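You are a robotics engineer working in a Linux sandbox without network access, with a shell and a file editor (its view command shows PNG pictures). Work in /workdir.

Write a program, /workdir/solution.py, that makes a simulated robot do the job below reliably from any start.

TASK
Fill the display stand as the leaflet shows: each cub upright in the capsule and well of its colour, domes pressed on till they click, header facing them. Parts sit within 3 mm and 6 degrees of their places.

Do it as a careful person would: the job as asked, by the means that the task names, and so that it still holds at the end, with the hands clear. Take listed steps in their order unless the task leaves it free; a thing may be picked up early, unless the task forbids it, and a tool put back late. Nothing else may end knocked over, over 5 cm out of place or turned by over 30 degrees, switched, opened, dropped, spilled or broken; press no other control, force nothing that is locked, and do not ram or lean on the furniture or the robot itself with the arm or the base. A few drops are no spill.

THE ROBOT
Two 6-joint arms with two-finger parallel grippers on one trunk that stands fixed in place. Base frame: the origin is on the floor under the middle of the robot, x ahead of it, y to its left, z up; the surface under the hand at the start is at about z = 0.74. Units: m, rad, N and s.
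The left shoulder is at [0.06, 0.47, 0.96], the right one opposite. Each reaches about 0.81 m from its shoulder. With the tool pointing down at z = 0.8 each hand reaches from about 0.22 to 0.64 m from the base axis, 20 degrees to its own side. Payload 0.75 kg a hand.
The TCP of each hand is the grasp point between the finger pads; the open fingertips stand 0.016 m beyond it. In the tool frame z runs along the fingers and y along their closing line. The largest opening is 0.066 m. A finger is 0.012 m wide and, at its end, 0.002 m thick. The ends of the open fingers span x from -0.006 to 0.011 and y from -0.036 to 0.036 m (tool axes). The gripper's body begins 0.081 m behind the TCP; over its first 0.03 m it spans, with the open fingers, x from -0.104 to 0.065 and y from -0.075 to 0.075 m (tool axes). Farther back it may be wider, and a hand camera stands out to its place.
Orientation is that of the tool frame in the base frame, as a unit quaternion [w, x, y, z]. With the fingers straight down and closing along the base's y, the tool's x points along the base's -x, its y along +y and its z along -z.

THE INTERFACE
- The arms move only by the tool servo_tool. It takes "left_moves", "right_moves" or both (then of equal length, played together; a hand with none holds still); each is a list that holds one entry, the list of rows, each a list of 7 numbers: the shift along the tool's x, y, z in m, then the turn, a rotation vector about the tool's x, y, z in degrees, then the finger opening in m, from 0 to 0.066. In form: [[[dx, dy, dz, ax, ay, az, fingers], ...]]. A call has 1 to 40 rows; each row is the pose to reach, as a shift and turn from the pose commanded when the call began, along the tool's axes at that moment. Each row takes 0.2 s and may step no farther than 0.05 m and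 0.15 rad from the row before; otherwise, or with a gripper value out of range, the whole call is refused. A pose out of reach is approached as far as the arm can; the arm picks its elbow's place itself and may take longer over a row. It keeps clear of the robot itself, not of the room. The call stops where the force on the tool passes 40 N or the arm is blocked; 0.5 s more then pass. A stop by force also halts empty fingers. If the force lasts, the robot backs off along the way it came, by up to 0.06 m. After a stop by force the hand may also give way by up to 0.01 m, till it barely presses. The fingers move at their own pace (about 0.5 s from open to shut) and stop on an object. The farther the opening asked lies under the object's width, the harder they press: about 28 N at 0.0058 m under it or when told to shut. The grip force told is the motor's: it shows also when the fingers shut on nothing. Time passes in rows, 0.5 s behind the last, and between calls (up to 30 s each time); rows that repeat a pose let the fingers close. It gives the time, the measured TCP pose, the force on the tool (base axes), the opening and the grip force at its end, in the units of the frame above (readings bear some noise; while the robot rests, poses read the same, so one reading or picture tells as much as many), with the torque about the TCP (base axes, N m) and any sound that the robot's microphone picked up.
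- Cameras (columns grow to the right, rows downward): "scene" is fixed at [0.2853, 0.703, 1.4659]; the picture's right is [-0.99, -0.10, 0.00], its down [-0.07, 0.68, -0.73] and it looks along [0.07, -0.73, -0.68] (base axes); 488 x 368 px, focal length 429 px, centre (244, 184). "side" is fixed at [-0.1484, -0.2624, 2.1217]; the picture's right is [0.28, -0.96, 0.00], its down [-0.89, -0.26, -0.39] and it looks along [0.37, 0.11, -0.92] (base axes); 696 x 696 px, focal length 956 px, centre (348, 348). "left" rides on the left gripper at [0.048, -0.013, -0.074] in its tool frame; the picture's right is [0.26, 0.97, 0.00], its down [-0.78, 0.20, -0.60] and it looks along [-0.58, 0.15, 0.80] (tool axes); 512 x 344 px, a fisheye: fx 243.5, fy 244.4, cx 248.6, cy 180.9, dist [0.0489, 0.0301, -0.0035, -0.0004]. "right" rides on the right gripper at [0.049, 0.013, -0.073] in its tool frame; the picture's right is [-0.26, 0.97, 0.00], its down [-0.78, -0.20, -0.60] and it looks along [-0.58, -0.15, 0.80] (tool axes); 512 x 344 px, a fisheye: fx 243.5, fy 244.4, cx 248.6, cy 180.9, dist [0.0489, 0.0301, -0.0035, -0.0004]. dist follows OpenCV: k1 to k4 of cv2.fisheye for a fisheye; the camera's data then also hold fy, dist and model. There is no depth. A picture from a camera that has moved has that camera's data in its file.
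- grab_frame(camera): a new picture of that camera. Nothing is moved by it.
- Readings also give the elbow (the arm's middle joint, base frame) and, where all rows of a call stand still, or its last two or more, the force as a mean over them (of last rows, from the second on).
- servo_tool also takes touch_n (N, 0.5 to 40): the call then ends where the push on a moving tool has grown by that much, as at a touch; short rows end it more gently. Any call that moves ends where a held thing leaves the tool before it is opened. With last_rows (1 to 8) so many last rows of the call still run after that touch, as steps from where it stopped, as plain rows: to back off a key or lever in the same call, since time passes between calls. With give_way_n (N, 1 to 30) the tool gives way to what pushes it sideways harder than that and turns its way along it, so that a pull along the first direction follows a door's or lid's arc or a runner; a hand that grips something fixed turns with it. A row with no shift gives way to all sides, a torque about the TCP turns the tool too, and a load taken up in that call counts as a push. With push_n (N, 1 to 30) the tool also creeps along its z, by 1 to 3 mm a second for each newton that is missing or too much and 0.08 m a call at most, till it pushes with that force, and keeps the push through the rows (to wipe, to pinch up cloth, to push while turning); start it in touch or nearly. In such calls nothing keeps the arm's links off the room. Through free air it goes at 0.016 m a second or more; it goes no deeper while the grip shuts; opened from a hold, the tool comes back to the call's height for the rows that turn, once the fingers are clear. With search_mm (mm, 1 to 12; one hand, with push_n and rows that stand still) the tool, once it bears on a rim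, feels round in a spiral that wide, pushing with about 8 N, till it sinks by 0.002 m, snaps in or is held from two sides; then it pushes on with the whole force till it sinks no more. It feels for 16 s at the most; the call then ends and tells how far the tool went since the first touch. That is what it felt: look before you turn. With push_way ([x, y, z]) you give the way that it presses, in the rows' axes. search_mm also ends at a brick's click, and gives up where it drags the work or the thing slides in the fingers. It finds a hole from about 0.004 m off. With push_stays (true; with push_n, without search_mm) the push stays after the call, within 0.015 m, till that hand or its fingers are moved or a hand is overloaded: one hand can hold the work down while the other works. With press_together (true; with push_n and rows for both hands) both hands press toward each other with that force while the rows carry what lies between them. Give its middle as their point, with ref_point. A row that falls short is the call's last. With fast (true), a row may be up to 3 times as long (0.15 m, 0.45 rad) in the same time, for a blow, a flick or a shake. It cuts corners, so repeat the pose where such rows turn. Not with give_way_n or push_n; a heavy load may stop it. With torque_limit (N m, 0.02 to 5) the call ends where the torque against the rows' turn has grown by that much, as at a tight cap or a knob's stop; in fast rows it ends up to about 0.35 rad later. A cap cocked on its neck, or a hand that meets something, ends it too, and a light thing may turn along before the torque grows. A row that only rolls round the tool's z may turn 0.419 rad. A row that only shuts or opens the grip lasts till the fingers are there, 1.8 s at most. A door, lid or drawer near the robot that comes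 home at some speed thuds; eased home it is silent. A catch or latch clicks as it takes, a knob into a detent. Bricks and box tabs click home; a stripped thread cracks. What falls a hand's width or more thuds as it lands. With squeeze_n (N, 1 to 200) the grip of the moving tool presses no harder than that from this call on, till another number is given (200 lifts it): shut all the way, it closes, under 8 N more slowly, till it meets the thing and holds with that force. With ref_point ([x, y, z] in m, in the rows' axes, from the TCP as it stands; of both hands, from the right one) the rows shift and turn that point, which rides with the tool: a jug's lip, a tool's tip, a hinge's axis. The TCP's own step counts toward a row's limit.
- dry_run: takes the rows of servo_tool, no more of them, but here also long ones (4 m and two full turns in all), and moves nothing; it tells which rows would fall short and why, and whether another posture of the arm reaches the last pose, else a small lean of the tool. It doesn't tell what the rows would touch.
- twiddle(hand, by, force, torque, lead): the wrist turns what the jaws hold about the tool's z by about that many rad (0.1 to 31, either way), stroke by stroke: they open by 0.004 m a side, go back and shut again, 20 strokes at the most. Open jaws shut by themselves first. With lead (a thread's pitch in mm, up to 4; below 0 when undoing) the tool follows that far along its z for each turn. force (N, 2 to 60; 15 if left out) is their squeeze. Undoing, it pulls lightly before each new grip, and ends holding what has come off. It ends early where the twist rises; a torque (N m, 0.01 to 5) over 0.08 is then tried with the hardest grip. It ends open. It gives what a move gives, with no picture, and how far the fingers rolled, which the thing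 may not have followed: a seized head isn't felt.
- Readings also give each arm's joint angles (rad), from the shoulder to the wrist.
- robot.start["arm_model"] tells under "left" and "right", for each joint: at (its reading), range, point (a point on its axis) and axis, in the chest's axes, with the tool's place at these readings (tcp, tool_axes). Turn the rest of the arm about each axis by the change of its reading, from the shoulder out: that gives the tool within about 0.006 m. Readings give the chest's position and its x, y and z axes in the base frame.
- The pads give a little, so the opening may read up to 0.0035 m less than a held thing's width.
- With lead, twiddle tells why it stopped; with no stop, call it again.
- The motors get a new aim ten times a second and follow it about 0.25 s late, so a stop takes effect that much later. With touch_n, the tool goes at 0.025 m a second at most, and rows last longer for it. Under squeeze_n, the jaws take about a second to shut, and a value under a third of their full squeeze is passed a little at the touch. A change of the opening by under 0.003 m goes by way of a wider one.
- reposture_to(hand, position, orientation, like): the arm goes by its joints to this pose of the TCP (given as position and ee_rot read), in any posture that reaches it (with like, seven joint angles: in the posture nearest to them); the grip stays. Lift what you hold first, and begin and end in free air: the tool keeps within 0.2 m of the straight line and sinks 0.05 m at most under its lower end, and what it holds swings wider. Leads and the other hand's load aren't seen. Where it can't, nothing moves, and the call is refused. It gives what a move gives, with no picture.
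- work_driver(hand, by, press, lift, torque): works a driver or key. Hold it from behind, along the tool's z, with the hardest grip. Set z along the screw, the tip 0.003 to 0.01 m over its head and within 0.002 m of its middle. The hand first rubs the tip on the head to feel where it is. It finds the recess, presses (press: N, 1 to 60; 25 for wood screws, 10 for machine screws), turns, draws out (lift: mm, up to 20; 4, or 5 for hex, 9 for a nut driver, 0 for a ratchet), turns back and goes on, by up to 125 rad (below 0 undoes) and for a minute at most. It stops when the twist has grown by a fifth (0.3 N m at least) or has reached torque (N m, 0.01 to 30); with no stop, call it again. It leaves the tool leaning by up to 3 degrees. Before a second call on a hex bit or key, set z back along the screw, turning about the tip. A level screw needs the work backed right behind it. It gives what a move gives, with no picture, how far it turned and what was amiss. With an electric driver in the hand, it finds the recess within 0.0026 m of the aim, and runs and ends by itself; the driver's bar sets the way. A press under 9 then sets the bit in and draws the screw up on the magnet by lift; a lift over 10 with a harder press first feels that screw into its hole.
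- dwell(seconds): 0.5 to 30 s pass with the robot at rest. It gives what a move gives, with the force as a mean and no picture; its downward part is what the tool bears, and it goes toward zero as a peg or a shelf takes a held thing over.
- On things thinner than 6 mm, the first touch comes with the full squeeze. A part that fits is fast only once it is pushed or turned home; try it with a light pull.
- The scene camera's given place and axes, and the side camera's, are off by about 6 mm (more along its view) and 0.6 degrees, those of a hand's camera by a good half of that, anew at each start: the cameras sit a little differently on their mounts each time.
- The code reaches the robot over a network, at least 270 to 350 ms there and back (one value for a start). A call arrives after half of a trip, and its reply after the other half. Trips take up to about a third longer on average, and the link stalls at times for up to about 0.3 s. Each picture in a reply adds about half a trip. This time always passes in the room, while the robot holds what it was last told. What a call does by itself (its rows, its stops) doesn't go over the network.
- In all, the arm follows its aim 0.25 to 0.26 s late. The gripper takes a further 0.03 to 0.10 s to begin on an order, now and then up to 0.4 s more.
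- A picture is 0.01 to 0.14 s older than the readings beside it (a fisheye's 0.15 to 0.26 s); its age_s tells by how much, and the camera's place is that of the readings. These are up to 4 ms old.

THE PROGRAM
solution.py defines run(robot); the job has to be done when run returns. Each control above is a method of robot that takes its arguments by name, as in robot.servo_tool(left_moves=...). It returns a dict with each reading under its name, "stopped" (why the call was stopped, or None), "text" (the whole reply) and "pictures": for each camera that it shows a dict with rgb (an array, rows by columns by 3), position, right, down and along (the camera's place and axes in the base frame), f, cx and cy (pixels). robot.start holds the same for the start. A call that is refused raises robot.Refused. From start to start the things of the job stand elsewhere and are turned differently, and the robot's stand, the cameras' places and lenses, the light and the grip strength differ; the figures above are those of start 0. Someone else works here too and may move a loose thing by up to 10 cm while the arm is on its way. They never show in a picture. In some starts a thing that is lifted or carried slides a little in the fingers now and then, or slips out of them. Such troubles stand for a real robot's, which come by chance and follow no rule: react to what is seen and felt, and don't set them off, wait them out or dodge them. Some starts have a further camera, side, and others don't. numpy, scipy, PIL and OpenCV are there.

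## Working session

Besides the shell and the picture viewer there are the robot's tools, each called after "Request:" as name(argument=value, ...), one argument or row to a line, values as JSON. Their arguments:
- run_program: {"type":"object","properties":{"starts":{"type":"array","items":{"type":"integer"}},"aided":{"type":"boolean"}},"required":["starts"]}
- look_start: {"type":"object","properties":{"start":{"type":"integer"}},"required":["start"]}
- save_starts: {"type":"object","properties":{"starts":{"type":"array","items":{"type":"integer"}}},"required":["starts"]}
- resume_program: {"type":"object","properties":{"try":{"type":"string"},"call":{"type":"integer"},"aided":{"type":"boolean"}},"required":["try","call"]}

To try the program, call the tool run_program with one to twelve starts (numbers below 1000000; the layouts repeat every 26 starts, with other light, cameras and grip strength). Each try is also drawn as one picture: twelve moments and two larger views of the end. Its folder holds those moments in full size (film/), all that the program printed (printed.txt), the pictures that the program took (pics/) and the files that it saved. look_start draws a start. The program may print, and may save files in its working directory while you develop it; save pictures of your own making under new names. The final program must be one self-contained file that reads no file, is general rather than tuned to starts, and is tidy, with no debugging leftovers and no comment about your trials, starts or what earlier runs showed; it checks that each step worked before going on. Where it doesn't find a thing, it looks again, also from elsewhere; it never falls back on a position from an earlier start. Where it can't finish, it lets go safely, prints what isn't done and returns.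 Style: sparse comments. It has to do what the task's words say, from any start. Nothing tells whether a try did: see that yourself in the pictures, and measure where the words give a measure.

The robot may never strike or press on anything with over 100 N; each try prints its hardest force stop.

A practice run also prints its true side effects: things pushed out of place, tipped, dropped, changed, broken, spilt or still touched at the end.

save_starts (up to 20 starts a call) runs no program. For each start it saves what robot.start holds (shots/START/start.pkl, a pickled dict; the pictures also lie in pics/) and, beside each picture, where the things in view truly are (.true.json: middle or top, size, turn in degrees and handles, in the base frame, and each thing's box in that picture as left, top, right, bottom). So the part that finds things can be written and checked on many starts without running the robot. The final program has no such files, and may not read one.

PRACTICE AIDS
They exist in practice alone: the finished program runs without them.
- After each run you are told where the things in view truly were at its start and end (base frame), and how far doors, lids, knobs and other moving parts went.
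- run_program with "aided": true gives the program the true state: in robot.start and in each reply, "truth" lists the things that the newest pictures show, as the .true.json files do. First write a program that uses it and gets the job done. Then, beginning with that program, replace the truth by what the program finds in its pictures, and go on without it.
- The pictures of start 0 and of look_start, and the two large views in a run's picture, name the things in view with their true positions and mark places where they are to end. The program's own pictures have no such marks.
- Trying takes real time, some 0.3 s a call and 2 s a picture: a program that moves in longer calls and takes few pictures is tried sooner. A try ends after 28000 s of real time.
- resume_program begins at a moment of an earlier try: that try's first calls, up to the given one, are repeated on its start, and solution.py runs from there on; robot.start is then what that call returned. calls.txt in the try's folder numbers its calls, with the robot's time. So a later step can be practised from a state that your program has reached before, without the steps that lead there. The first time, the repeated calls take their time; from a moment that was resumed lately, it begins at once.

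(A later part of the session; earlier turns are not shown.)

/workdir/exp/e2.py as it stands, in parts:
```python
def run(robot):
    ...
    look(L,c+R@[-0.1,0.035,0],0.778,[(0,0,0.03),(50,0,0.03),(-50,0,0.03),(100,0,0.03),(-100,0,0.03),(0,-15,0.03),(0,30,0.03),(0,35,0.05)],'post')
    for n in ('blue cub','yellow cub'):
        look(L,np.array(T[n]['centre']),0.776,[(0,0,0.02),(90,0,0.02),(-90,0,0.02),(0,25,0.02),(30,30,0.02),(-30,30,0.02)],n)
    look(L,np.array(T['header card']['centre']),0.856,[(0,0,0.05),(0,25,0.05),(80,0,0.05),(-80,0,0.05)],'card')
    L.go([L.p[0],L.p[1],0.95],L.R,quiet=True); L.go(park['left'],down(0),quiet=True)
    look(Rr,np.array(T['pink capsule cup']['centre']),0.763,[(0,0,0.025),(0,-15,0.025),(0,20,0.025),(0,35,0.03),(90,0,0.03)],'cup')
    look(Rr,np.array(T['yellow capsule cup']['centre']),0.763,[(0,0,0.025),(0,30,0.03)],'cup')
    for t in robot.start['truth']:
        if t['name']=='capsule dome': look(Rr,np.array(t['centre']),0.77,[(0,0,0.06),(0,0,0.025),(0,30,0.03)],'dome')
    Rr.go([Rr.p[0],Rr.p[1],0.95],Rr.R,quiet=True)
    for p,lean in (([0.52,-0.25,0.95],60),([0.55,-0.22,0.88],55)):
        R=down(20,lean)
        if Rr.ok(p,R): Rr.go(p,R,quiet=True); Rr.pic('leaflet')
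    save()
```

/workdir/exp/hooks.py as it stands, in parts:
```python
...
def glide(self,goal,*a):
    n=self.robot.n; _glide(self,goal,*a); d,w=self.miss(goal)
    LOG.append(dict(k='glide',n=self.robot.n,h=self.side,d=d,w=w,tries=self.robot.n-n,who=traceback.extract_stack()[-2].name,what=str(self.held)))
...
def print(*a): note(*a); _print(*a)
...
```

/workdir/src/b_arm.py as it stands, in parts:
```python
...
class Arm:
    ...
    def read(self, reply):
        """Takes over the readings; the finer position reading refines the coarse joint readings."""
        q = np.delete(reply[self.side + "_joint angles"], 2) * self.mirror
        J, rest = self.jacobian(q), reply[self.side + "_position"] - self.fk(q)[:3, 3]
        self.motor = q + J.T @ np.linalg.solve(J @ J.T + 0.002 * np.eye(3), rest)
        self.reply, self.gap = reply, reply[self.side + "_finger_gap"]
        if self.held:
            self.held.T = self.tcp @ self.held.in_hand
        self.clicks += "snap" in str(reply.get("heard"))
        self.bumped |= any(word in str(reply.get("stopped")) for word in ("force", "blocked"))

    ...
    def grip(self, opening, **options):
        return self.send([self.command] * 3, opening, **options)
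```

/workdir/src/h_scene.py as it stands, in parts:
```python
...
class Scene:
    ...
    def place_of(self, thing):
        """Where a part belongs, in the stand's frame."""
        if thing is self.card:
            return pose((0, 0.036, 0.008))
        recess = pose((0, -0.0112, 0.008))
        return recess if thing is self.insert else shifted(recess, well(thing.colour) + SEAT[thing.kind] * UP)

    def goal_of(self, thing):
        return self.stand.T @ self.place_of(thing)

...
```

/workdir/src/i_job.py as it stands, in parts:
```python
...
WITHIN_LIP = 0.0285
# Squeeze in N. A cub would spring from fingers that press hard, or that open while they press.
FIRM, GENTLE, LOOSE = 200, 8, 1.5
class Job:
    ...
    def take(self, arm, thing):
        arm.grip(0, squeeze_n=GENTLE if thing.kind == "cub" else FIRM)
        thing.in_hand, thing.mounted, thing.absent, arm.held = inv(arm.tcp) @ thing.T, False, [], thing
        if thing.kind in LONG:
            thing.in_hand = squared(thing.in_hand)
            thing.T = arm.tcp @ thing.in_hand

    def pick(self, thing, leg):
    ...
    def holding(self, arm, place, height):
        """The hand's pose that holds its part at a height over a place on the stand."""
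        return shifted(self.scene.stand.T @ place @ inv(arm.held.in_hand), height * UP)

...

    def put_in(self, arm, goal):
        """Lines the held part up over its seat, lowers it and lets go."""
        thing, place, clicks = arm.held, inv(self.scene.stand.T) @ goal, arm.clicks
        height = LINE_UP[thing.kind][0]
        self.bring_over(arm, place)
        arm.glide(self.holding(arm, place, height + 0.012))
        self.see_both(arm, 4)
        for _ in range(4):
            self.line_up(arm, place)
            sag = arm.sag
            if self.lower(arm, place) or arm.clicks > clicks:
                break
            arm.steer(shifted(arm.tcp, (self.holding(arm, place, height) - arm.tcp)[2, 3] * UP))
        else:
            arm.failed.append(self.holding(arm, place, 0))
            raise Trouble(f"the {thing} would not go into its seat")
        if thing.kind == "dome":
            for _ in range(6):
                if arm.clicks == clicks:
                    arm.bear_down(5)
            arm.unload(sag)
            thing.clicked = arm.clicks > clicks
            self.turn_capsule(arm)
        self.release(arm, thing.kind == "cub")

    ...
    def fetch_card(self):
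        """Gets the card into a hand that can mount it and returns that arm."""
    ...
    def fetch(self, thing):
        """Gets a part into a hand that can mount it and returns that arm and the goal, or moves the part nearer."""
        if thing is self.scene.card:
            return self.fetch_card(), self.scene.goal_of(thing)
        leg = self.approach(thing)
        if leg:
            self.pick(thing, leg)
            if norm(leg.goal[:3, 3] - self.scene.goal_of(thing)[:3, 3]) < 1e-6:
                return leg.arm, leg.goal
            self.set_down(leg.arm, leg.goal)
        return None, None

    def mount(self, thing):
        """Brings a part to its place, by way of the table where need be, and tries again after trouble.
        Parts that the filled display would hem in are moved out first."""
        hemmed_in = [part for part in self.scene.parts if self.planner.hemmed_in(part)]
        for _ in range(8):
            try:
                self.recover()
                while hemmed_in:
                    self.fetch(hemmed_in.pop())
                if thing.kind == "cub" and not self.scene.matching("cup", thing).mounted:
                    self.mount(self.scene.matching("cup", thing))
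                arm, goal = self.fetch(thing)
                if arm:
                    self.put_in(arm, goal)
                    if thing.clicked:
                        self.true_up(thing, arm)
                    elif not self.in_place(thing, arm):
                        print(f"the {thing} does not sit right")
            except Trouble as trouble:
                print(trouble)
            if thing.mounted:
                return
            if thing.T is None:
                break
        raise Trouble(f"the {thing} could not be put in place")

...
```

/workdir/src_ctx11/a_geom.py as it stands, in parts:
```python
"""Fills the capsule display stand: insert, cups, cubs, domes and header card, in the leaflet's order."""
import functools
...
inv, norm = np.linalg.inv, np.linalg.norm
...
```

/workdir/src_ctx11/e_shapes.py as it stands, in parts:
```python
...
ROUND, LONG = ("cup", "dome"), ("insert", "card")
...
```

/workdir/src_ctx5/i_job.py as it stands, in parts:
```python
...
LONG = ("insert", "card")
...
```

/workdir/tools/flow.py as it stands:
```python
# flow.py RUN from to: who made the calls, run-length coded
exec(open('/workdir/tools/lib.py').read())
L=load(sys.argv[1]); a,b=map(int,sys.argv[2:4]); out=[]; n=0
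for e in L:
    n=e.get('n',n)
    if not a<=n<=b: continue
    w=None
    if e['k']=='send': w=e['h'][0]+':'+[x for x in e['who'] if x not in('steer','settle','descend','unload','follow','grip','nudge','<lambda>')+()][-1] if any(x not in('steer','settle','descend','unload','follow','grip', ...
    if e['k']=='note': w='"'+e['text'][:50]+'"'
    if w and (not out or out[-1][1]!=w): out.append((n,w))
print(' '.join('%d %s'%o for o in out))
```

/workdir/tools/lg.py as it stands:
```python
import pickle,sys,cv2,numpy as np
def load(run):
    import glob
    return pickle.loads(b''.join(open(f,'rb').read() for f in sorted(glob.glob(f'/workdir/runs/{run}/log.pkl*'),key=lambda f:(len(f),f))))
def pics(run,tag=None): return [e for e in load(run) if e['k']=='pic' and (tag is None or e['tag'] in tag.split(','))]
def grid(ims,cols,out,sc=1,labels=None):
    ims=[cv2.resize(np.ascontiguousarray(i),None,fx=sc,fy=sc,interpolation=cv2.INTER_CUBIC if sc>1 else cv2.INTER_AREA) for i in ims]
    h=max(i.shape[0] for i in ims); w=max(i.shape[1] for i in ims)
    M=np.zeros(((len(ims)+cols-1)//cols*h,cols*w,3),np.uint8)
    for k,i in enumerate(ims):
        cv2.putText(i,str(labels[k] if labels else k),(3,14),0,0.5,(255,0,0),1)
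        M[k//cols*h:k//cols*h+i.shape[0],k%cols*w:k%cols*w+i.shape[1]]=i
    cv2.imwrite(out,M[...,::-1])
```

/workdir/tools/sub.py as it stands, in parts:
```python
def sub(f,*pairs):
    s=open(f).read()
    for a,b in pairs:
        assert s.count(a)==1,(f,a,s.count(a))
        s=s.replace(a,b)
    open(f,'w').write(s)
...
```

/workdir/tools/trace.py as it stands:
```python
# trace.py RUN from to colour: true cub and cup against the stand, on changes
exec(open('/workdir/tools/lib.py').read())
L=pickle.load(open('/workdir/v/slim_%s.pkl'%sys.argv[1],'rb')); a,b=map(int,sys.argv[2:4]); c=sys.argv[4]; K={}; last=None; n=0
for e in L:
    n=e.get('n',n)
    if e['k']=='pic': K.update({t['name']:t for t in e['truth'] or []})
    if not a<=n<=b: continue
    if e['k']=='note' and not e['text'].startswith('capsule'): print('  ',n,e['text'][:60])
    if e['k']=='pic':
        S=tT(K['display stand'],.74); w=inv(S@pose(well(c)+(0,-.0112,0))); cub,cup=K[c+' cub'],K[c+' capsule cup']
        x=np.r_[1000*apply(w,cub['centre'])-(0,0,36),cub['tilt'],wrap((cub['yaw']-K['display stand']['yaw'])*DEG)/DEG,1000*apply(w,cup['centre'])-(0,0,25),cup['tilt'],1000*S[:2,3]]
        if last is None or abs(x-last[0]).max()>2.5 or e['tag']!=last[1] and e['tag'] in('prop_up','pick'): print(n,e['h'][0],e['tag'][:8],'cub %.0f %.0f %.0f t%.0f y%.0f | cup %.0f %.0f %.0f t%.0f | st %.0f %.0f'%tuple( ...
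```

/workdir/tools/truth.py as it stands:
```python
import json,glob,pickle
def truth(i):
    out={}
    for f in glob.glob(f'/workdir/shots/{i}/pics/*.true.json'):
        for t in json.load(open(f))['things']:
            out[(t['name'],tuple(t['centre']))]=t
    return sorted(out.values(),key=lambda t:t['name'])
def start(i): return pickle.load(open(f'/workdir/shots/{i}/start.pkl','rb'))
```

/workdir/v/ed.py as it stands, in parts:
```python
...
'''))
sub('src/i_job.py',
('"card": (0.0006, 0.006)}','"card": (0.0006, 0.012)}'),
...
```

```bash
cd /workdir && export OMP_NUM_THREADS=1 && python3 tools/trace.py 039_start28 380 545 yellow | head -50; python3 tools/flow.py 039_start28 370 560; echo; python3 tools/trace.py 039_start33 285 560 blue | head -50; python3 tools/flow.py 039_start33 285 580
```

```text
384 r approach cub -233 -171 -18 t0 y-1 | cup -0 -1 0 t0 | st 506 -43
386 r pick cub -233 -171 -18 t0 y-1 | cup -0 -1 0 t0 | st 506 -43
392 r pick cub -235 -166 33 t0 y0 | cup -0 -1 0 t0 | st 506 -43
394 r see_both cub 2 -2 38 t1 y0 | cup -0 -1 0 t0 | st 506 -43
397 r see_both cub -4 -3 18 t2 y0 | cup -0 -1 0 t0 | st 506 -43
399 r see_both cub -0 -2 9 t3 y1 | cup -0 -1 0 t0 | st 506 -43
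403 r see_both cub 1 -2 6 t3 y0 | cup -0 -1 0 t0 | st 506 -43
408 r see_both cub -2 -0 0 t3 y0 | cup -1 0 1 t2 | st 506 -43
415 r check cub -5 -3 1 t28 y14 | cup -0 -1 0 t0 | st 506 -43
   415 placed yellow cub [0.]
   415 the yellow cub does not sit right
   417 prop 28 417
419 r prop_up cub -5 -3 1 t28 y14 | cup -0 -1 0 t0 | st 506 -43
429 r check cub -0 -1 1 t17 y9 | cup -0 -1 0 t0 | st 506 -43
   429 placed yellow cub [ 1.1  1.6 16.6  9.1]
433 r pick cub -0 -1 1 t17 y9 | cup -0 -1 0 t0 | st 506 -43
440 r pick cub -3 4 49 t27 y7 | cup 0 0 0 t0 | st 506 -43
   441 placed yellow cup [0.2 0.  0.4 0. ]
443 r set_down cub -3 1 49 t3 y-1 | cup 0 0 0 t0 | st 506 -43
452 r approach cub -0 -2 0 t0 y1 | cup -0 -2 0 t0 | st 506 -43
454 r pick cub -0 -2 0 t0 y1 | cup -0 -2 0 t0 | st 506 -43
463 r pick cub -1 1 45 t1 y3 | cup -0 -1 0 t0 | st 506 -43
   464 placed yellow cup [0.1 0.  0.3 0. ]
466 r set_down cub -0 -2 37 t1 y0 | cup -0 -1 0 t0 | st 506 -43
475 r approach cub -0 -2 0 t0 y0 | cup -1 -1 0 t0 | st 506 -43
477 r pick cub -0 -2 0 t0 y0 | cup -1 -1 0 t0 | st 506 -43
485 r pick cub -0 -2 48 t0 y0 | cup -1 -1 0 t0 | st 506 -43
   486 placed yellow cup [0.  0.  0.3 0. ]
488 r set_down cub -4 -1 46 t2 y0 | cup -1 -1 0 t0 | st 506 -43
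497 r approach cub -1 -2 43 t1 y-1 | cup -1 -2 44 t1 | st 506 -43
499 r look_aro cub 47 -51 142 t44 y118 | cup 41 -42 145 t25 | st 506 -43
501 r look_aro cub -62 -92 126 t60 y49 | cup -54 -84 133 t41 | st 506 -43
503 r look_aro cub 115 11 123 t60 y176 | cup 104 11 129 t41 | st 506 -43
506 l survey cub 339 -316 236 t43 y78 | cup 340 -305 239 t24 | st 506 -43
526 r survey cub 349 -338 235 t43 y69 | cup 352 -328 238 t24 | st 506 -43
528 r survey cub 295 -174 251 t47 y34 | cup 305 -168 255 t28 | st 506 -43
530 r survey cub 345 -6 268 t62 y83 | cup 345 6 275 t43 | st 506 -43
532 r survey cub 162 -59 238 t52 y136 | cup 154 -51 243 t33 | st 506 -43
534 r survey cub 58 -74 265 t62 y90 | cup 57 -62 272 t43 | st 506 -43
536 r survey cub 12 -165 248 t43 y-163 | cup 2 -169 251 t24 | st 506 -43
538 r survey cub -14 -279 200 t43 y88 | cup -14 -268 203 t24 | st 506 -43
540 r survey cub 210 -353 -767 t93 y5 | cup 31 -152 -14 t180 | st 506 -43
370 l:rise 373 l:travel 375 l:set_down 378 l:release 380 l:rise 382 l:travel 383 r:travel 385 r:pick 389 r:take 390 r:rise 393 r:travel 396 r:glide 406 r:sink 409 r:release 413 r:rise 415 "placed yellow cub [0.]" 415 "the yellow cub does not sit right" 416 r:travel 417 "prop 28 417" 418 r:travel 420 r:prop_up 426 r:rise 428 r:prop_up 429 "placed yellow cub [ 1.1  1.6 16.6  9.1]" 430 r:travel 432 r:pick 437 r:take 438 r:rise 441 "placed yellow cup [0.2 0.  0.4 0. ]" 442 r:travel 444 r:set_down 447 r:release 449 r:rise 451 r:travel 453 r:pick 460 r:take 461 r:rise 464 "placed yellow cup [0.1 0.  0.3 0. ]" 465 r:travel 467 r:set_down 470 r:release 472 r:rise 474 r:travel 476 r:pick 482 r:take 483 r:rise 486 "placed yellow cup [0.  0.  0.3 0. ]" 487 r:travel 489 r:set_down 492 r:release 494 r:rise 496 r:travel 505 l:travel 525 r:travel 546 l:travel

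   289 tipped blue cub 24
290 r check cub 5 -2 1 t25 y-29 | cup 0 -1 0 t0 | st 431 -145
   290 placed blue cub [0.]
   292 prop 24 292
295 r prop_up cub 5 -2 1 t25 y-29 | cup 0 -1 0 t0 | st 431 -145
306 r check cub -4 -2 1 t15 y-29 | cup 0 0 0 t0 | st 431 -145
   306 placed blue cub [  3.5   1.2   9.9 -27.5]
311 r pick cub -4 -2 1 t15 y-29 | cup 0 0 0 t0 | st 431 -145
317 r pick cub -4 -2 46 t14 y-28 | cup 0 -1 0 t0 | st 431 -145
   318 placed blue cup [ 0.2  0.3  1.3 -0. ]
320 r set_down cub -2 -8 47 t3 y-2 | cup 0 -1 0 t0 | st 431 -145
329 r approach cub 0 -1 0 t0 y-6 | cup 0 0 0 t0 | st 431 -145
331 r pick cub 0 -1 0 t0 y-6 | cup 0 0 0 t0 | st 431 -145
337 r pick cub 2 -1 45 t0 y-5 | cup 0 0 0 t0 | st 431 -145
   338 placed blue cup [0.1 0.  0.3 0. ]
340 r set_down cub 3 -4 48 t2 y1 | cup 0 0 0 t0 | st 431 -145
349 r approach cub -1 3 46 t25 y1 | cup -3 0 45 t4 | st 432 -145
351 r look_aro cub -41 18 150 t24 y131 | cup -36 17 149 t19 | st 432 -145
353 r look_aro cub -76 -49 140 t47 y29 | cup -69 -43 141 t17 | st 432 -145
355 r look_aro cub 67 67 127 t51 y30 | cup 52 61 132 t37 | st 432 -145
357 r approach cub -28 -109 17 t5 y-66 | cup -25 -105 17 t12 | st 432 -145
360 r look_aro cub -74 -63 138 t22 y114 | cup -73 -71 139 t28 | st 432 -145
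362 r look_aro cub 37 -16 122 t60 y51 | cup 25 -26 129 t46 | st 432 -145
364 r look_aro cub -143 -126 113 t59 y178 | cup -127 -130 120 t44 | st 432 -145
367 l survey cub -354 188 236 t42 y91 | cup -357 173 239 t28 | st 432 -145
387 r survey cub -368 206 236 t43 y82 | cup -374 192 238 t28 | st 432 -145
389 r survey cub -284 54 254 t47 y45 | cup -297 45 258 t33 | st 432 -145
391 r survey cub -300 -116 272 t62 y97 | cup -301 -133 280 t47 | st 432 -145
393 r survey cub -133 -27 240 t52 y147 | cup -122 -38 245 t37 | st 432 -145
395 r survey cub -34 9 265 t61 y103 | cup -34 -8 273 t47 | st 432 -145
397 r survey cub -13 102 247 t42 y-152 | cup 2 106 250 t28 | st 432 -145
399 r survey cub -1 217 201 t42 y100 | cup -1 202 203 t28 | st 432 -145
401 r survey cub -57 166 201 t62 y177 | cup -40 163 209 t47 | st 432 -145
404 r survey cub 93 150 222 t43 y27 | cup 78 147 224 t29 | st 432 -145
408 l survey cub -353 189 235 t43 y90 | cup -356 174 238 t28 | st 432 -145
427 r survey cub -371 222 236 t43 y101 | cup -370 206 239 t29 | st 432 -145
429 r survey cub -298 37 254 t47 y51 | cup -310 27 258 t33 | st 432 -145
431 r survey cub -282 -104 272 t62 y107 | cup -280 -121 280 t48 | st 432 -145
433 r survey cub -173 3 241 t53 y-165 | cup -157 4 246 t38 | st 432 -145
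435 r survey cub -8 6 271 t62 y106 | cup -7 -12 280 t48 | st 432 -145
437 r survey cub -36 116 241 t42 y-148 | cup -22 122 243 t28 | st 432 -145
439 r survey cub 69 210 202 t43 y129 | cup 76 197 204 t28 | st 432 -145
441 r survey cub -83 174 202 t63 y167 | cup -67 167 210 t48 | st 432 -145
443 r survey cub 50 149 222 t44 y69 | cup 41 136 225 t29 | st 432 -145
447 l survey cub -353 189 235 t44 y89 | cup -356 173 237 t29 | st 432 -145
466 r survey cub -341 192 235 t44 y53 | cup -353 182 238 t29 | st 432 -145
468 r survey cub -366 22 253 t48 y57 | cup -377 11 257 t34 | st 432 -145
470 r survey cub -250 -101 273 t63 y137 | cup -239 -115 281 t49 | st 432 -145
472 r survey cub -120 -11 238 t53 y171 | cup -104 -17 243 t39 | st 432 -145
474 r survey cub -10 17 266 t63 y99 | cup -11 0 275 t49 | st 432 -145
287 r:rise 289 r:tip 289 "tipped blue cub 24" 290 "placed blue cub [0.]" 291 r:travel 292 "prop 24 292" 294 r:travel 296 r:prop_up 303 r:rise 305 r:prop_up 306 "placed blue cub [  3.5   1.2   9.9 -27.5]" 308 r:travel 310 r:pick 314 r:take 315 r:rise 318 "placed blue cup [ 0.2  0.3  1.3 -0. ]" 319 r:travel 321 r:set_down 324 r:release 326 r:rise 328 r:travel 330 r:pick 334 r:take 335 r:rise 338 "placed blue cup [0.1 0.  0.3 0. ]" 339 r:travel 341 r:set_down 344 r:release 346 r:rise 348 r:travel 366 l:travel 386 r:travel 407 l:travel 426 r:travel 446 l:travel 465 r:travel 498 r:pick 502 r:take 503 r:rise 507 r:travel 509 r:set_down 512 r:release 514 r:rise 517 r:travel 519 r:pick 524 r:take 525 r:rise 528 r:travel 530 r:set_down 533 r:release 535 r:rise 537 r:travel 539 r:pick 543 r:take 544 r:rise 548 r:travel 551 r:glide 555 r:sink 558 r:release 562 r:rise 564 "placed blue cub [1.3 0.  0.9 0.3]" 565 r:travel 567 l:travel 572 r:travel 574 r:pick 577 r:take 578 r:rise
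```

```bash
cd /workdir && export OMP_NUM_THREADS=1 && python3 - <<'EOF'
import sys; sys.path.insert(0,'tools')
from sub import *
sub('src/i_job.py',
('''    def put_in(self, arm, goal):
        """Lines the held part up over its seat, lowers it and lets go."""
        thing, place, clicks = arm.held, inv(self.scene.stand.T) @ goal, arm.clicks
''','''    def put_in(self, arm, place):
        """Lines the held part up over its seat, lowers it and lets go."""
        thing, clicks = arm.held, arm.clicks
'''),
('''returns that arm and the goal, or moves the part nearer."""''','''returns that arm and the place, or moves the part nearer."""'''),
('return self.fetch_card(), self.scene.goal_of(thing)','return self.fetch_card(), self.scene.place_of(thing)'),
('''            self.pick(thing, leg)
            if norm(leg.goal[:3, 3] - self.scene.goal_of(thing)[:3, 3]) < 1e-6:
                return leg.arm, leg.goal
''','''            place = inv(self.scene.stand.T) @ leg.goal
            self.pick(thing, leg)
            if norm((place - self.scene.place_of(thing))[:3, 3]) < 1e-6:
                return leg.arm, place
'''),
('''                arm, goal = self.fetch(thing)
                if arm:
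                    self.put_in(arm, goal)
''','''                arm, place = self.fetch(thing)
                if arm:
                    self.put_in(arm, place)
'''))
EOF
cat tools/calls.py; python3 tools/calls.py 039_start29 428 440 | cut -c1-260; python3 tools/calls.py 039_start28 392 415 | cut -c1-220; cat tools/lowers.py; grep -n "put_in\|fetch" tools/mock.py exp/e1[1-6].py exp/hooks.py | cut -c1-200
```

```text
# calls.py RUN from to: the hand's pose at each call, relative to the first
exec(open('/workdir/tools/lib.py').read())
run=[r.split('/')[-1] for r in glob.glob('/workdir/runs/'+sys.argv[1]+'*')][0]; L=load(run); lo,hi=int(sys.argv[2]),int(sys.argv[3]); A={h:Arm(Fake(L[0]['start']),h) for h in('left','right')}; T0={}
f=lambda v:' '.join('%5.1f'%x for x in v)
for e in L:
    if not lo<=e.get('n',-1)<=hi: continue
    if e['k']=='call': o=e['o']
    if e['k']=='send':
        a=A[e['h']]; T=a.fk(e['q']); T0.setdefault(e['h'],T); d=apart(T,T0[e['h']]); c=apart(a.fk(e['c']),T)
        print(e['n'],e['h'][0],e['who'][-1][:6].ljust(6),f(d[:3]*1000),'|',f(d[3:]/DEG),'| cmd',f(c[:3]*1000),'| gap %.1f'%(o[e['h']+'_finger_gap']*1000),'F',' '.join('%.0f'%x for x in o[e['h']+'_force']),o.get('heard') or '',(o.get('stopped') or '')[:40])
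    if e['k']=='pic' and len(sys.argv)>4:
        print('   ',e['n'],' '.join('%s %.0f %.0f %.0f y%.0f t%d'%(t['name'][-4:],*np.array(t['centre'])*1000,t['yaw'],t['tilt']) for t in e['truth'] if any(t['name'].startswith(w) for w in sys.argv[4:]) and norm(np.subtract(t['centre'],A[e['h']].fk(e['q'])[:3,3]))<(0.2 if 'card' in t['name'] else .06)))
428 r steer    0.0   0.0   0.0 |   0.0   0.0   0.0 | cmd  -2.3   8.8  -5.9 | gap 62.9 F -8 -8 18  
429 r unload  -0.4   0.2   0.4 |  -0.1   0.1  -0.1 | cmd  -1.2   5.2   1.3 | gap 63.5 F -1 0 1  
430 r steer    0.0   0.7  -0.5 |  -0.1  -0.6  -0.6 | cmd  -3.3   6.0  -6.6 | gap 63.1 F -6 -4 18  
431 r unload  -0.4   0.8  -0.1 |  -0.2  -0.6  -0.6 | cmd  -1.2   5.3   1.3 | gap 63.8 F -1 0 1  
432 r grip    -0.4   0.9  -0.0 |  -0.2  -0.6  -0.6 | cmd  -1.2   5.2   1.2 | gap 48.1 F -1 -1 -0  
433 r steer   -0.4   1.2  13.0 |  -0.3  -0.5  -0.7 | cmd  -1.8   4.5   4.9 | gap 48.2 F 2 5 -7  
434 r steer   -0.6   1.3  44.6 |  -0.2  -0.4  -0.5 | cmd  -0.9   5.7   5.4 | gap 47.8 F 3 3 -6  
436 r follow -22.7  21.6  46.5 |  -1.2  -0.3 -24.5 | cmd   0.0   0.0   0.0 | gap 0.0 F 6 6 -3 thud stopped in row 9 (right hand): the held 
437 r grip   -22.3  21.0  46.6 |  -1.1  -0.4 -24.2 | cmd  -0.4   0.6  -0.1 | gap 0.0 F 6 6 -4  
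438 r steer  -23.6  19.1  62.0 |  -1.9  -0.0 -24.1 | cmd   3.4   5.0   2.9 | gap 0.0 F -1 0 -6  
439 r steer  -22.7  21.2  92.5 |  -1.2  -0.2 -24.0 | cmd   4.0   4.5   2.1 | gap 0.0 F -1 -1 -6  
440 r follow  -7.5   9.4 186.9 |   9.2  -4.3 -57.3 | cmd   4.7   1.3   3.7 | gap 65.6 F -1 -0 -6  
393 r follow   0.0   0.0   0.0 |   0.0   0.0   0.0 | cmd  -0.3   1.9   5.3 | gap 20.0 F 7 5 -1  
396 r glide   -2.2   5.1 -19.2 |   1.8   0.4  -0.1 | cmd  -5.3   1.1  -5.8 | gap 20.0 F 2 1 4  
398 r glide   -1.1   2.1 -28.8 |   1.6  -0.9   0.7 | cmd  -5.1   1.3  -5.8 | gap 20.0 F 2 1 3  
400 r glide   -0.4   1.6 -31.6 |   0.5  -1.7   0.7 | cmd  -5.6   1.7  -3.9 | gap 20.0 F 0 -1 3  
401 r glide   -1.0   1.3 -29.0 |   0.8  -1.9   0.7 | cmd  -5.1   2.2  -5.9 | gap 20.0 F 2 2 3  
402 r glide   -1.2   1.8 -30.8 |   0.5  -1.7   0.6 | cmd  -4.8   2.1  -4.2 | gap 20.0 F -1 -1 3  
404 r glide   -1.2   3.1 -31.2 |   1.2  -1.7   0.2 | cmd  -4.9   1.2  -3.8 | gap 20.0 F 2 2 4  
406 r nudge   -0.9   4.0 -37.8 |   1.5  -1.9   0.1 | cmd  -5.2   0.3  -7.8 | gap 20.1 F 1 -1 8  
407 r unload  -0.5   4.4 -37.7 |   1.6  -1.9   0.0 | cmd   0.4   0.9   7.1 | gap 20.4 F 9 6 -2  
409 r grip    -1.3   4.5 -37.6 |   1.7  -1.8   0.2 | cmd   1.2   0.8   7.0 | gap 20.1 F 4 4 -2  
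410 r grip    -1.3   3.9 -37.6 |   1.5  -1.8   0.3 | cmd   1.2   1.4   7.0 | gap 25.1 F -3 -2 -1  
411 r steer   -0.8   3.6 -28.5 |   1.1  -0.8   0.3 | cmd   5.9   1.4  15.7 | gap 25.1 F -2 -0 -6  
412 r grip     0.5   3.2 -26.4 |   1.1  -1.1   0.4 | cmd   4.6   1.8  13.6 | gap 40.6 F 6 4 -6  
413 r steer    1.2   3.9 -10.9 |   1.4  -1.6   0.3 | cmd   2.4  -1.1  11.1 | gap 40.6 F 10 6 -4  
414 r steer   -0.7   2.8   8.5 |   1.4  -1.6   0.3 | cmd   0.3   1.2  11.0 | gap 40.6 F 9 6 -5  
# lowers.py kind RUNglobs: every lowering: measured and true offsets, shortfall, outcome
exec(open('/workdir/tools/lib.py').read())
import os
kind=sys.argv[1]; S=Scene(); R=[]
for run in sorted(r.split('/')[-1] for p in sys.argv[2:] for r in glob.glob('/workdir/runs/'+p) if glob.glob(r+'/log.pkl')):
    f='/workdir/v/slim_%s.pkl'%run
    if not os.path.exists(f): pickle.dump([{k:v for k,v in e.items() if k not in('pic','start')} for e in load(run)],open(f,'wb'))
    L=pickle.load(open(f,'rb'))
    for i,e in enumerate(L):
        if e['k']!='sink' or not e['what'].endswith(kind): continue
        col=e['what'].split()[0]; idx=[str(t) for t in S.things].index(e['what'])
        P=[j for j in range(i,min(i+400,len(L))) if L[j]['k']=='pic'][:2]
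        if len(P)<2: continue
        p,q=L[P[0]],L[P[1]]; fits=[g for g in L[P[0]:P[1]] if g['k']=='fit']
        own=[g for g in fits if g['i']==idx]; own=max(own,key=lambda g:g['share']+.1*(g is own[0]))
        st=[g for g in fits if g['i']==0][0]['T']; cup=[g for g in fits if g['what'].endswith('cup') and g['i']!=idx]
        seat=st@S.place_of(S.things[idx])
        if cup and cup[0]['share']>.35: seat=shifted(seat,(cup[0]['T']-cup[0]['T0'])[:3,3])
        off=1000*(own['T']-seat)[:3,3]
        get=lambda e,n:([t for t in e['truth'] or [] if t['name']==n]+[None])[0]
        def true(e):
            if kind=='cub': a,b=get(e,col+' cub'),get(e,col+' capsule cup'); ref=b and np.add(b['centre'],(0,0,.011))
            else: a,b=get(e,col+' capsule cup'),get(e,'well insert'); ref=b and apply(tT(b,.765),well(col))
            return np.r_[1000*(a['centre']-ref),a['tilt']] if a and b else np.full(4,np.nan)
        R.append(dict(run=run,n=e['n'],col=col,off=off,tilt=tilt_of(own['T'])/DEG,share=own['share'],d0=e['d0']*1000,d=e['d']*1000,true=true(p),after=true(q) if q['tag']!='see_both' else None,gap=p['g']*1000,h=e['h']))
pickle.dump(R,open('/workdir/v/lowers_%s.pkl'%kind,'wb'))
print(len(R))
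for r in R:
    t,a=r['true'],r['after']
    if a is None or t[2]>1.2 or a[3]>3 or os.environ.get('ALL'):
        print(r['run'][1:].replace('start',''),r['n'],r['col'][0],r['h'][0],'gap %.0f'%r['gap'],'meas %.1f z %.1f t %.0f sh %.2f'%(norm(r['off'][:2]),r['off'][2],r['tilt'],r['share']),'| short %.1f drift %.1f'%(-r['d'][2],norm((r['d']-r['d0'])[:2])),'| true %.1f z %.1f t %.0f'%(norm(t[:2]),t[2],t[3]),'->','again' if a is None else 'z %.0f t %.0f'%(a[2],a[3]))
```

```bash
cd /workdir && grep -H "is not in the\|was stopped over\|fell short" runs/0[2-3]*/printed.txt | sed 's/runs\///; s/\/printed.txt//' | cut -c1-90; grep -c . runs/039_start29/calls.txt; grep -H "left the tool" runs/0[2-3]*/calls.txt | cut -c1-120 | head -3; sed -n 436,438p runs/039_start29/calls.txt | cut -c1-300
```

```text
024_start1:the pink cub is not in the left hand
027_start0:the blue cub is not in the left hand
028_start20:the card is not in the left hand
028_start20:the card is not in the right hand
028_start20:the card is not in the right hand
028_start20:the card is not in the right hand
028_start20:the card is not in the right hand
028_start20:the card is not in the right hand
028_start20:the card is not in the right hand
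028_start20:the card is not in the right hand
029_start0:the card is not in the left hand
030_start22:the card is not in the right hand
032_start25:the insert is not in the left hand
032_start25:the blue cup is not in the right hand
032_start4:the pink dome is not in the left hand
033_start1:the pink cup is not in the right hand
033_start12:the insert is not in the right hand
034_start11:the insert is not in the right hand
034_start15:the blue cub is not in the left hand
036_start22:the yellow dome is not in the left hand
036_start22:the yellow dome is not in the left hand
037_start30:the pink cub is not in the left hand
038_start29:the left arm fell short of the insert's seat
039_start29:the insert is not in the left hand
039_start29:the blue dome is not in the right hand
039_start33:the yellow cub is not in the right hand
039_start33:the blue dome is not in the right hand
039_start33:the blue dome is not in the right hand
039_start33:the right arm was stopped over the blue dome's seat
652
436 991.0 s servo_tool
437 992.5 s servo_tool
438 994.5 s servo_tool
```

```bash
cd /workdir && export OMP_NUM_THREADS=1 && cat > tools/slips.py <<'EOF'
# slips.py: where things went after they left the fingers
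exec(open('/workdir/tools/lib.py').read())
S=Scene()
for f in sorted(glob.glob('/workdir/v/slim_*.pkl')):
    L=pickle.load(open(f,'rb'))
    for i,e in enumerate(L):
        if e['k']=='call' and 'left the tool' in str(e['o'].get('stopped')):
            P=[p for p in L[:i] if p['k']=='pic' and p.get('held') is not None]
            if not P: continue
            th=S.things[P[-1]['held']]; key={'dome':'capsule dome','cup':th.colour+' capsule cup','cub':th.colour+' cub','insert':'well insert','card':'header card'}[th.kind]
            h='left' if '(left' in e['o']['stopped'] else 'right'; p=np.array(e['o'][h+'_position'])
            print(f[16:-4],e['n'],th,'hand',p.round(3),e['o'].get('heard'))
            k=0
            for q in L[i:]:
                if q['k']=='pic':
                    c=[t for t in q['truth'] or [] if t['name']==key]
                    if c:
                        t=min(c,key=lambda t:norm(np.subtract(t['centre'],p)[:2])); print('     ',q['n'],'d %.0f'%(1000*norm(np.subtract(t['centre'],p)[:2])),np.round(t['centre'],3),'tilt',t['tilt']); k+=1
                    if k==2: break
EOF
python3 tools/slips.py
```

```text
034_start15 187 pink cub hand [0.572 0.025 0.79 ] None
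      191 d 198 [0.393 0.109 0.776] tilt 0
      193 d 198 [0.393 0.109 0.776] tilt 0
036_start22 611 yellow dome hand [0.362 0.068 0.756] None
      616 d 119 [ 0.346 -0.05   0.764] tilt 90
      618 d 119 [ 0.346 -0.05   0.764] tilt 90
038_start29 99 insert hand [0.512 0.007 0.815] None
      104 d 6 [0.513 0.001 0.755] tilt 0
      106 d 6 [0.513 0.001 0.755] tilt 0
038_start32 377 yellow cub hand [0.479 0.017 0.801] None
      380 d 26 [ 0.464 -0.004  0.821] tilt 78
      383 d 162 [0.343 0.105 0.804] tilt 2
039_start29 54 insert hand [0.359 0.172 0.814] None
      59 d 36 [0.358 0.136 0.747] tilt 0
      61 d 36 [0.358 0.136 0.747] tilt 0
039_start29 436 blue dome hand [ 0.29  -0.282  0.806] thud
      441 d 177 [ 0.454 -0.215  0.759] tilt 0
      443 d 177 [ 0.454 -0.215  0.759] tilt 0
039_start33 684 yellow cub hand [ 0.349 -0.122  0.823] None
      689 d 53 [ 0.307 -0.09   0.749] tilt 93
      691 d 53 [ 0.307 -0.09   0.749] tilt 93
039_start33 985 blue dome hand [ 0.452 -0.141  0.833] None
      990 d 6 [ 0.448 -0.136  0.778] tilt 0
      992 d 6 [ 0.448 -0.136  0.778] tilt 0
```

```bash
cd /workdir && export OMP_NUM_THREADS=1 && python3 - <<'EOF'
import sys; sys.path.insert(0,'tools')
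from sub import *
sub('src/i_job.py',
('# Squeeze in N. A cub would spring from fingers that press hard, or that open while they press.',
 '# Squeeze in N. A round part that slips would shoot from fingers that press hard; a cub even as they open.'),
('squeeze_n=GENTLE if thing.kind == "cub" else FIRM','squeeze_n=FIRM if thing.kind in LONG else GENTLE'),
('''        arm.glide(self.holding(arm, place, height + 0.012))
''','''        arm.glide(self.holding(arm, place, height + 0.012))
        if thing.kind in ROUND:
            arm.grip(0, squeeze_n=FIRM)
'''))
EOF
./build.sh exp/hooks.py exp/e11.py; python3 tools/lowers.py cub '03[4-9]*' | head -50; tools/mk.sh 0 4
```

```text
130
34_14 265 b r gap 20 meas 2.0 z 1.9 t 1 sh 0.82 | short 4.6 drift 2.0 | true 0.0 z 0.0 t 2 -> again
34_14 271 b r gap 20 meas 1.6 z 4.1 t 0 sh 0.85 | short 6.6 drift 1.8 | true 1.4 z 2.0 t 2 -> z 0 t 0
34_5 250 b l gap 24 meas 0.9 z 2.3 t 4 sh 0.85 | short 4.1 drift 1.7 | true 1.4 z 0.0 t 5 -> z 1 t 23
34_5 298 b r gap 20 meas 7.6 z 5.3 t 2 sh 0.78 | short 8.1 drift 2.8 | true 7.2 z 4.0 t 4 -> again
34_5 314 b r gap 20 meas 8.5 z 8.1 t 3 sh 0.77 | short 10.1 drift 6.9 | true 13.9 z 0.0 t 6 -> again
34_5 330 b r gap 20 meas 11.9 z 9.4 t 14 sh 0.76 | short 8.8 drift 9.0 | true 17.9 z -3.0 t 16 -> again
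34_9 236 b l gap 20 meas 1.7 z 1.1 t 2 sh 0.79 | short 4.0 drift 0.8 | true 1.0 z 0.0 t 2 -> again
36_17 440 p r gap 19 meas 1.8 z -0.1 t 2 sh 0.67 | short 2.7 drift 1.4 | true 2.2 z 0.0 t 2 -> again
36_17 449 p r gap 19 meas 2.0 z 0.1 t 1 sh 0.68 | short 3.1 drift 0.7 | true 1.4 z 0.0 t 3 -> again
36_17 561 b l gap 20 meas 2.0 z 4.4 t 2 sh 0.67 | short 6.3 drift 3.2 | true 2.2 z 1.0 t 6 -> again
36_23 231 b l gap 20 meas 2.2 z 2.3 t 2 sh 0.75 | short 5.3 drift 2.6 | true 1.4 z 1.0 t 5 -> again
36_24 199 p l gap 20 meas 1.8 z 1.4 t 1 sh 0.79 | short 4.4 drift 1.8 | true 1.0 z 0.0 t 2 -> again
36_24 237 p l gap 22 meas 2.4 z 2.6 t 2 sh 0.72 | short 5.4 drift 2.2 | true 1.0 z 0.0 t 1 -> again
36_24 243 p l gap 22 meas 2.6 z 1.5 t 3 sh 0.77 | short 4.0 drift 2.0 | true 0.0 z 0.0 t 1 -> again
36_24 250 p l gap 21 meas 2.3 z 1.0 t 2 sh 0.73 | short 3.9 drift 1.5 | true 0.0 z 0.0 t 1 -> again
37_23 250 b l gap 20 meas 1.9 z 2.1 t 2 sh 0.76 | short 5.4 drift 2.1 | true 1.0 z 0.0 t 2 -> again
37_30 197 p l gap 24 meas 3.9 z -2.1 t 1 sh 0.70 | short 2.1 drift 2.1 | true 0.0 z 0.0 t 2 -> again
37_30 204 p l gap 24 meas 1.3 z 2.1 t 4 sh 0.80 | short 5.4 drift 2.7 | true 0.0 z 4.0 t 6 -> z 0 t 38
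37_38 169 p l gap 20 meas 3.4 z -0.8 t 4 sh 0.71 | short 2.6 drift 1.2 | true 1.0 z 0.0 t 1 -> again
37_38 178 p l gap 20 meas 2.7 z -0.3 t 3 sh 0.73 | short 2.5 drift 1.2 | true 1.0 z 0.0 t 2 -> again
37_38 192 p l gap 20 meas 3.6 z -0.8 t 3 sh 0.75 | short 2.9 drift 1.9 | true 0.0 z 0.0 t 1 -> again
38_28 229 b l gap 20 meas 2.9 z 5.6 t 1 sh 0.83 | short 8.8 drift 4.3 | true 2.8 z 3.0 t 3 -> again
38_28 434 y r gap 21 meas 4.4 z -0.6 t 0 sh 0.90 | short 2.4 drift 1.8 | true 165.0 z 11.0 t 1 -> again
38_28 449 y r gap 21 meas 2.1 z -1.4 t 2 sh 0.88 | short 2.4 drift 0.9 | true 166.4 z 10.0 t 0 -> z 10 t 0
38_29 348 p l gap 21 meas 1.6 z 2.4 t 0 sh 0.34 | short 4.2 drift 2.7 | true 5.4 z -1.0 t 28 -> again
38_29 354 p l gap 21 meas 3.6 z 2.8 t 1 sh 0.35 | short 4.4 drift 2.7 | true 4.5 z -1.0 t 29 -> again
38_29 360 p l gap 20 meas 10.4 z 9.9 t 20 sh 0.42 | short 10.2 drift 4.5 | true 5.8 z 6.0 t 29 -> again
38_29 370 p l gap 20 meas 3.4 z -3.8 t 7 sh 0.41 | short 1.5 drift 4.2 | true 1.4 z 2.0 t 28 -> z -2 t 53
38_29 456 p l gap 20 meas 2.1 z 4.8 t 2 sh 0.86 | short 8.3 drift 3.4 | true 6.1 z -1.0 t 2 -> again
38_29 555 b l gap 21 meas 3.0 z 3.2 t 1 sh 0.76 | short 5.6 drift 3.8 | true 2.2 z 0.0 t 5 -> again
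38_29 563 b l gap 21 meas 3.1 z 3.0 t 1 sh 0.78 | short 6.4 drift 3.4 | true 2.2 z 0.0 t 4 -> again
38_29 569 b l gap 21 meas 3.7 z 3.0 t 1 sh 0.83 | short 6.8 drift 4.4 | true 2.2 z 0.0 t 4 -> again
38_32 413 y l gap 20 meas 2.3 z 5.7 t 2 sh 0.85 | short 9.2 drift 2.8 | true 5.1 z -1.0 t 3 -> again
39_28 407 y r gap 20 meas 1.2 z 1.5 t 2 sh 0.82 | short 4.2 drift 1.8 | true 1.4 z -1.0 t 3 -> z 1 t 28
39_33 556 b r gap 20 meas 1.0 z -0.5 t 2 sh 0.91 | short 2.1 drift 1.2 | true 291.6 z 6.0 t 1 -> z 6 t 0
 1 0 n 417 slack 0.98 bcubL4 ycubL23 ycubL7 legs 15 35s -22/0 -22/0 -22/0 -22/0 75/90 -30/90 -30/0
 1 4 n 422 slack 0.03 pcupR4 pcubL14 bdomR5 ydomR4 carL7 passl99 legs 16 34s -38/50 -22/0 -15/0 -22/0
```

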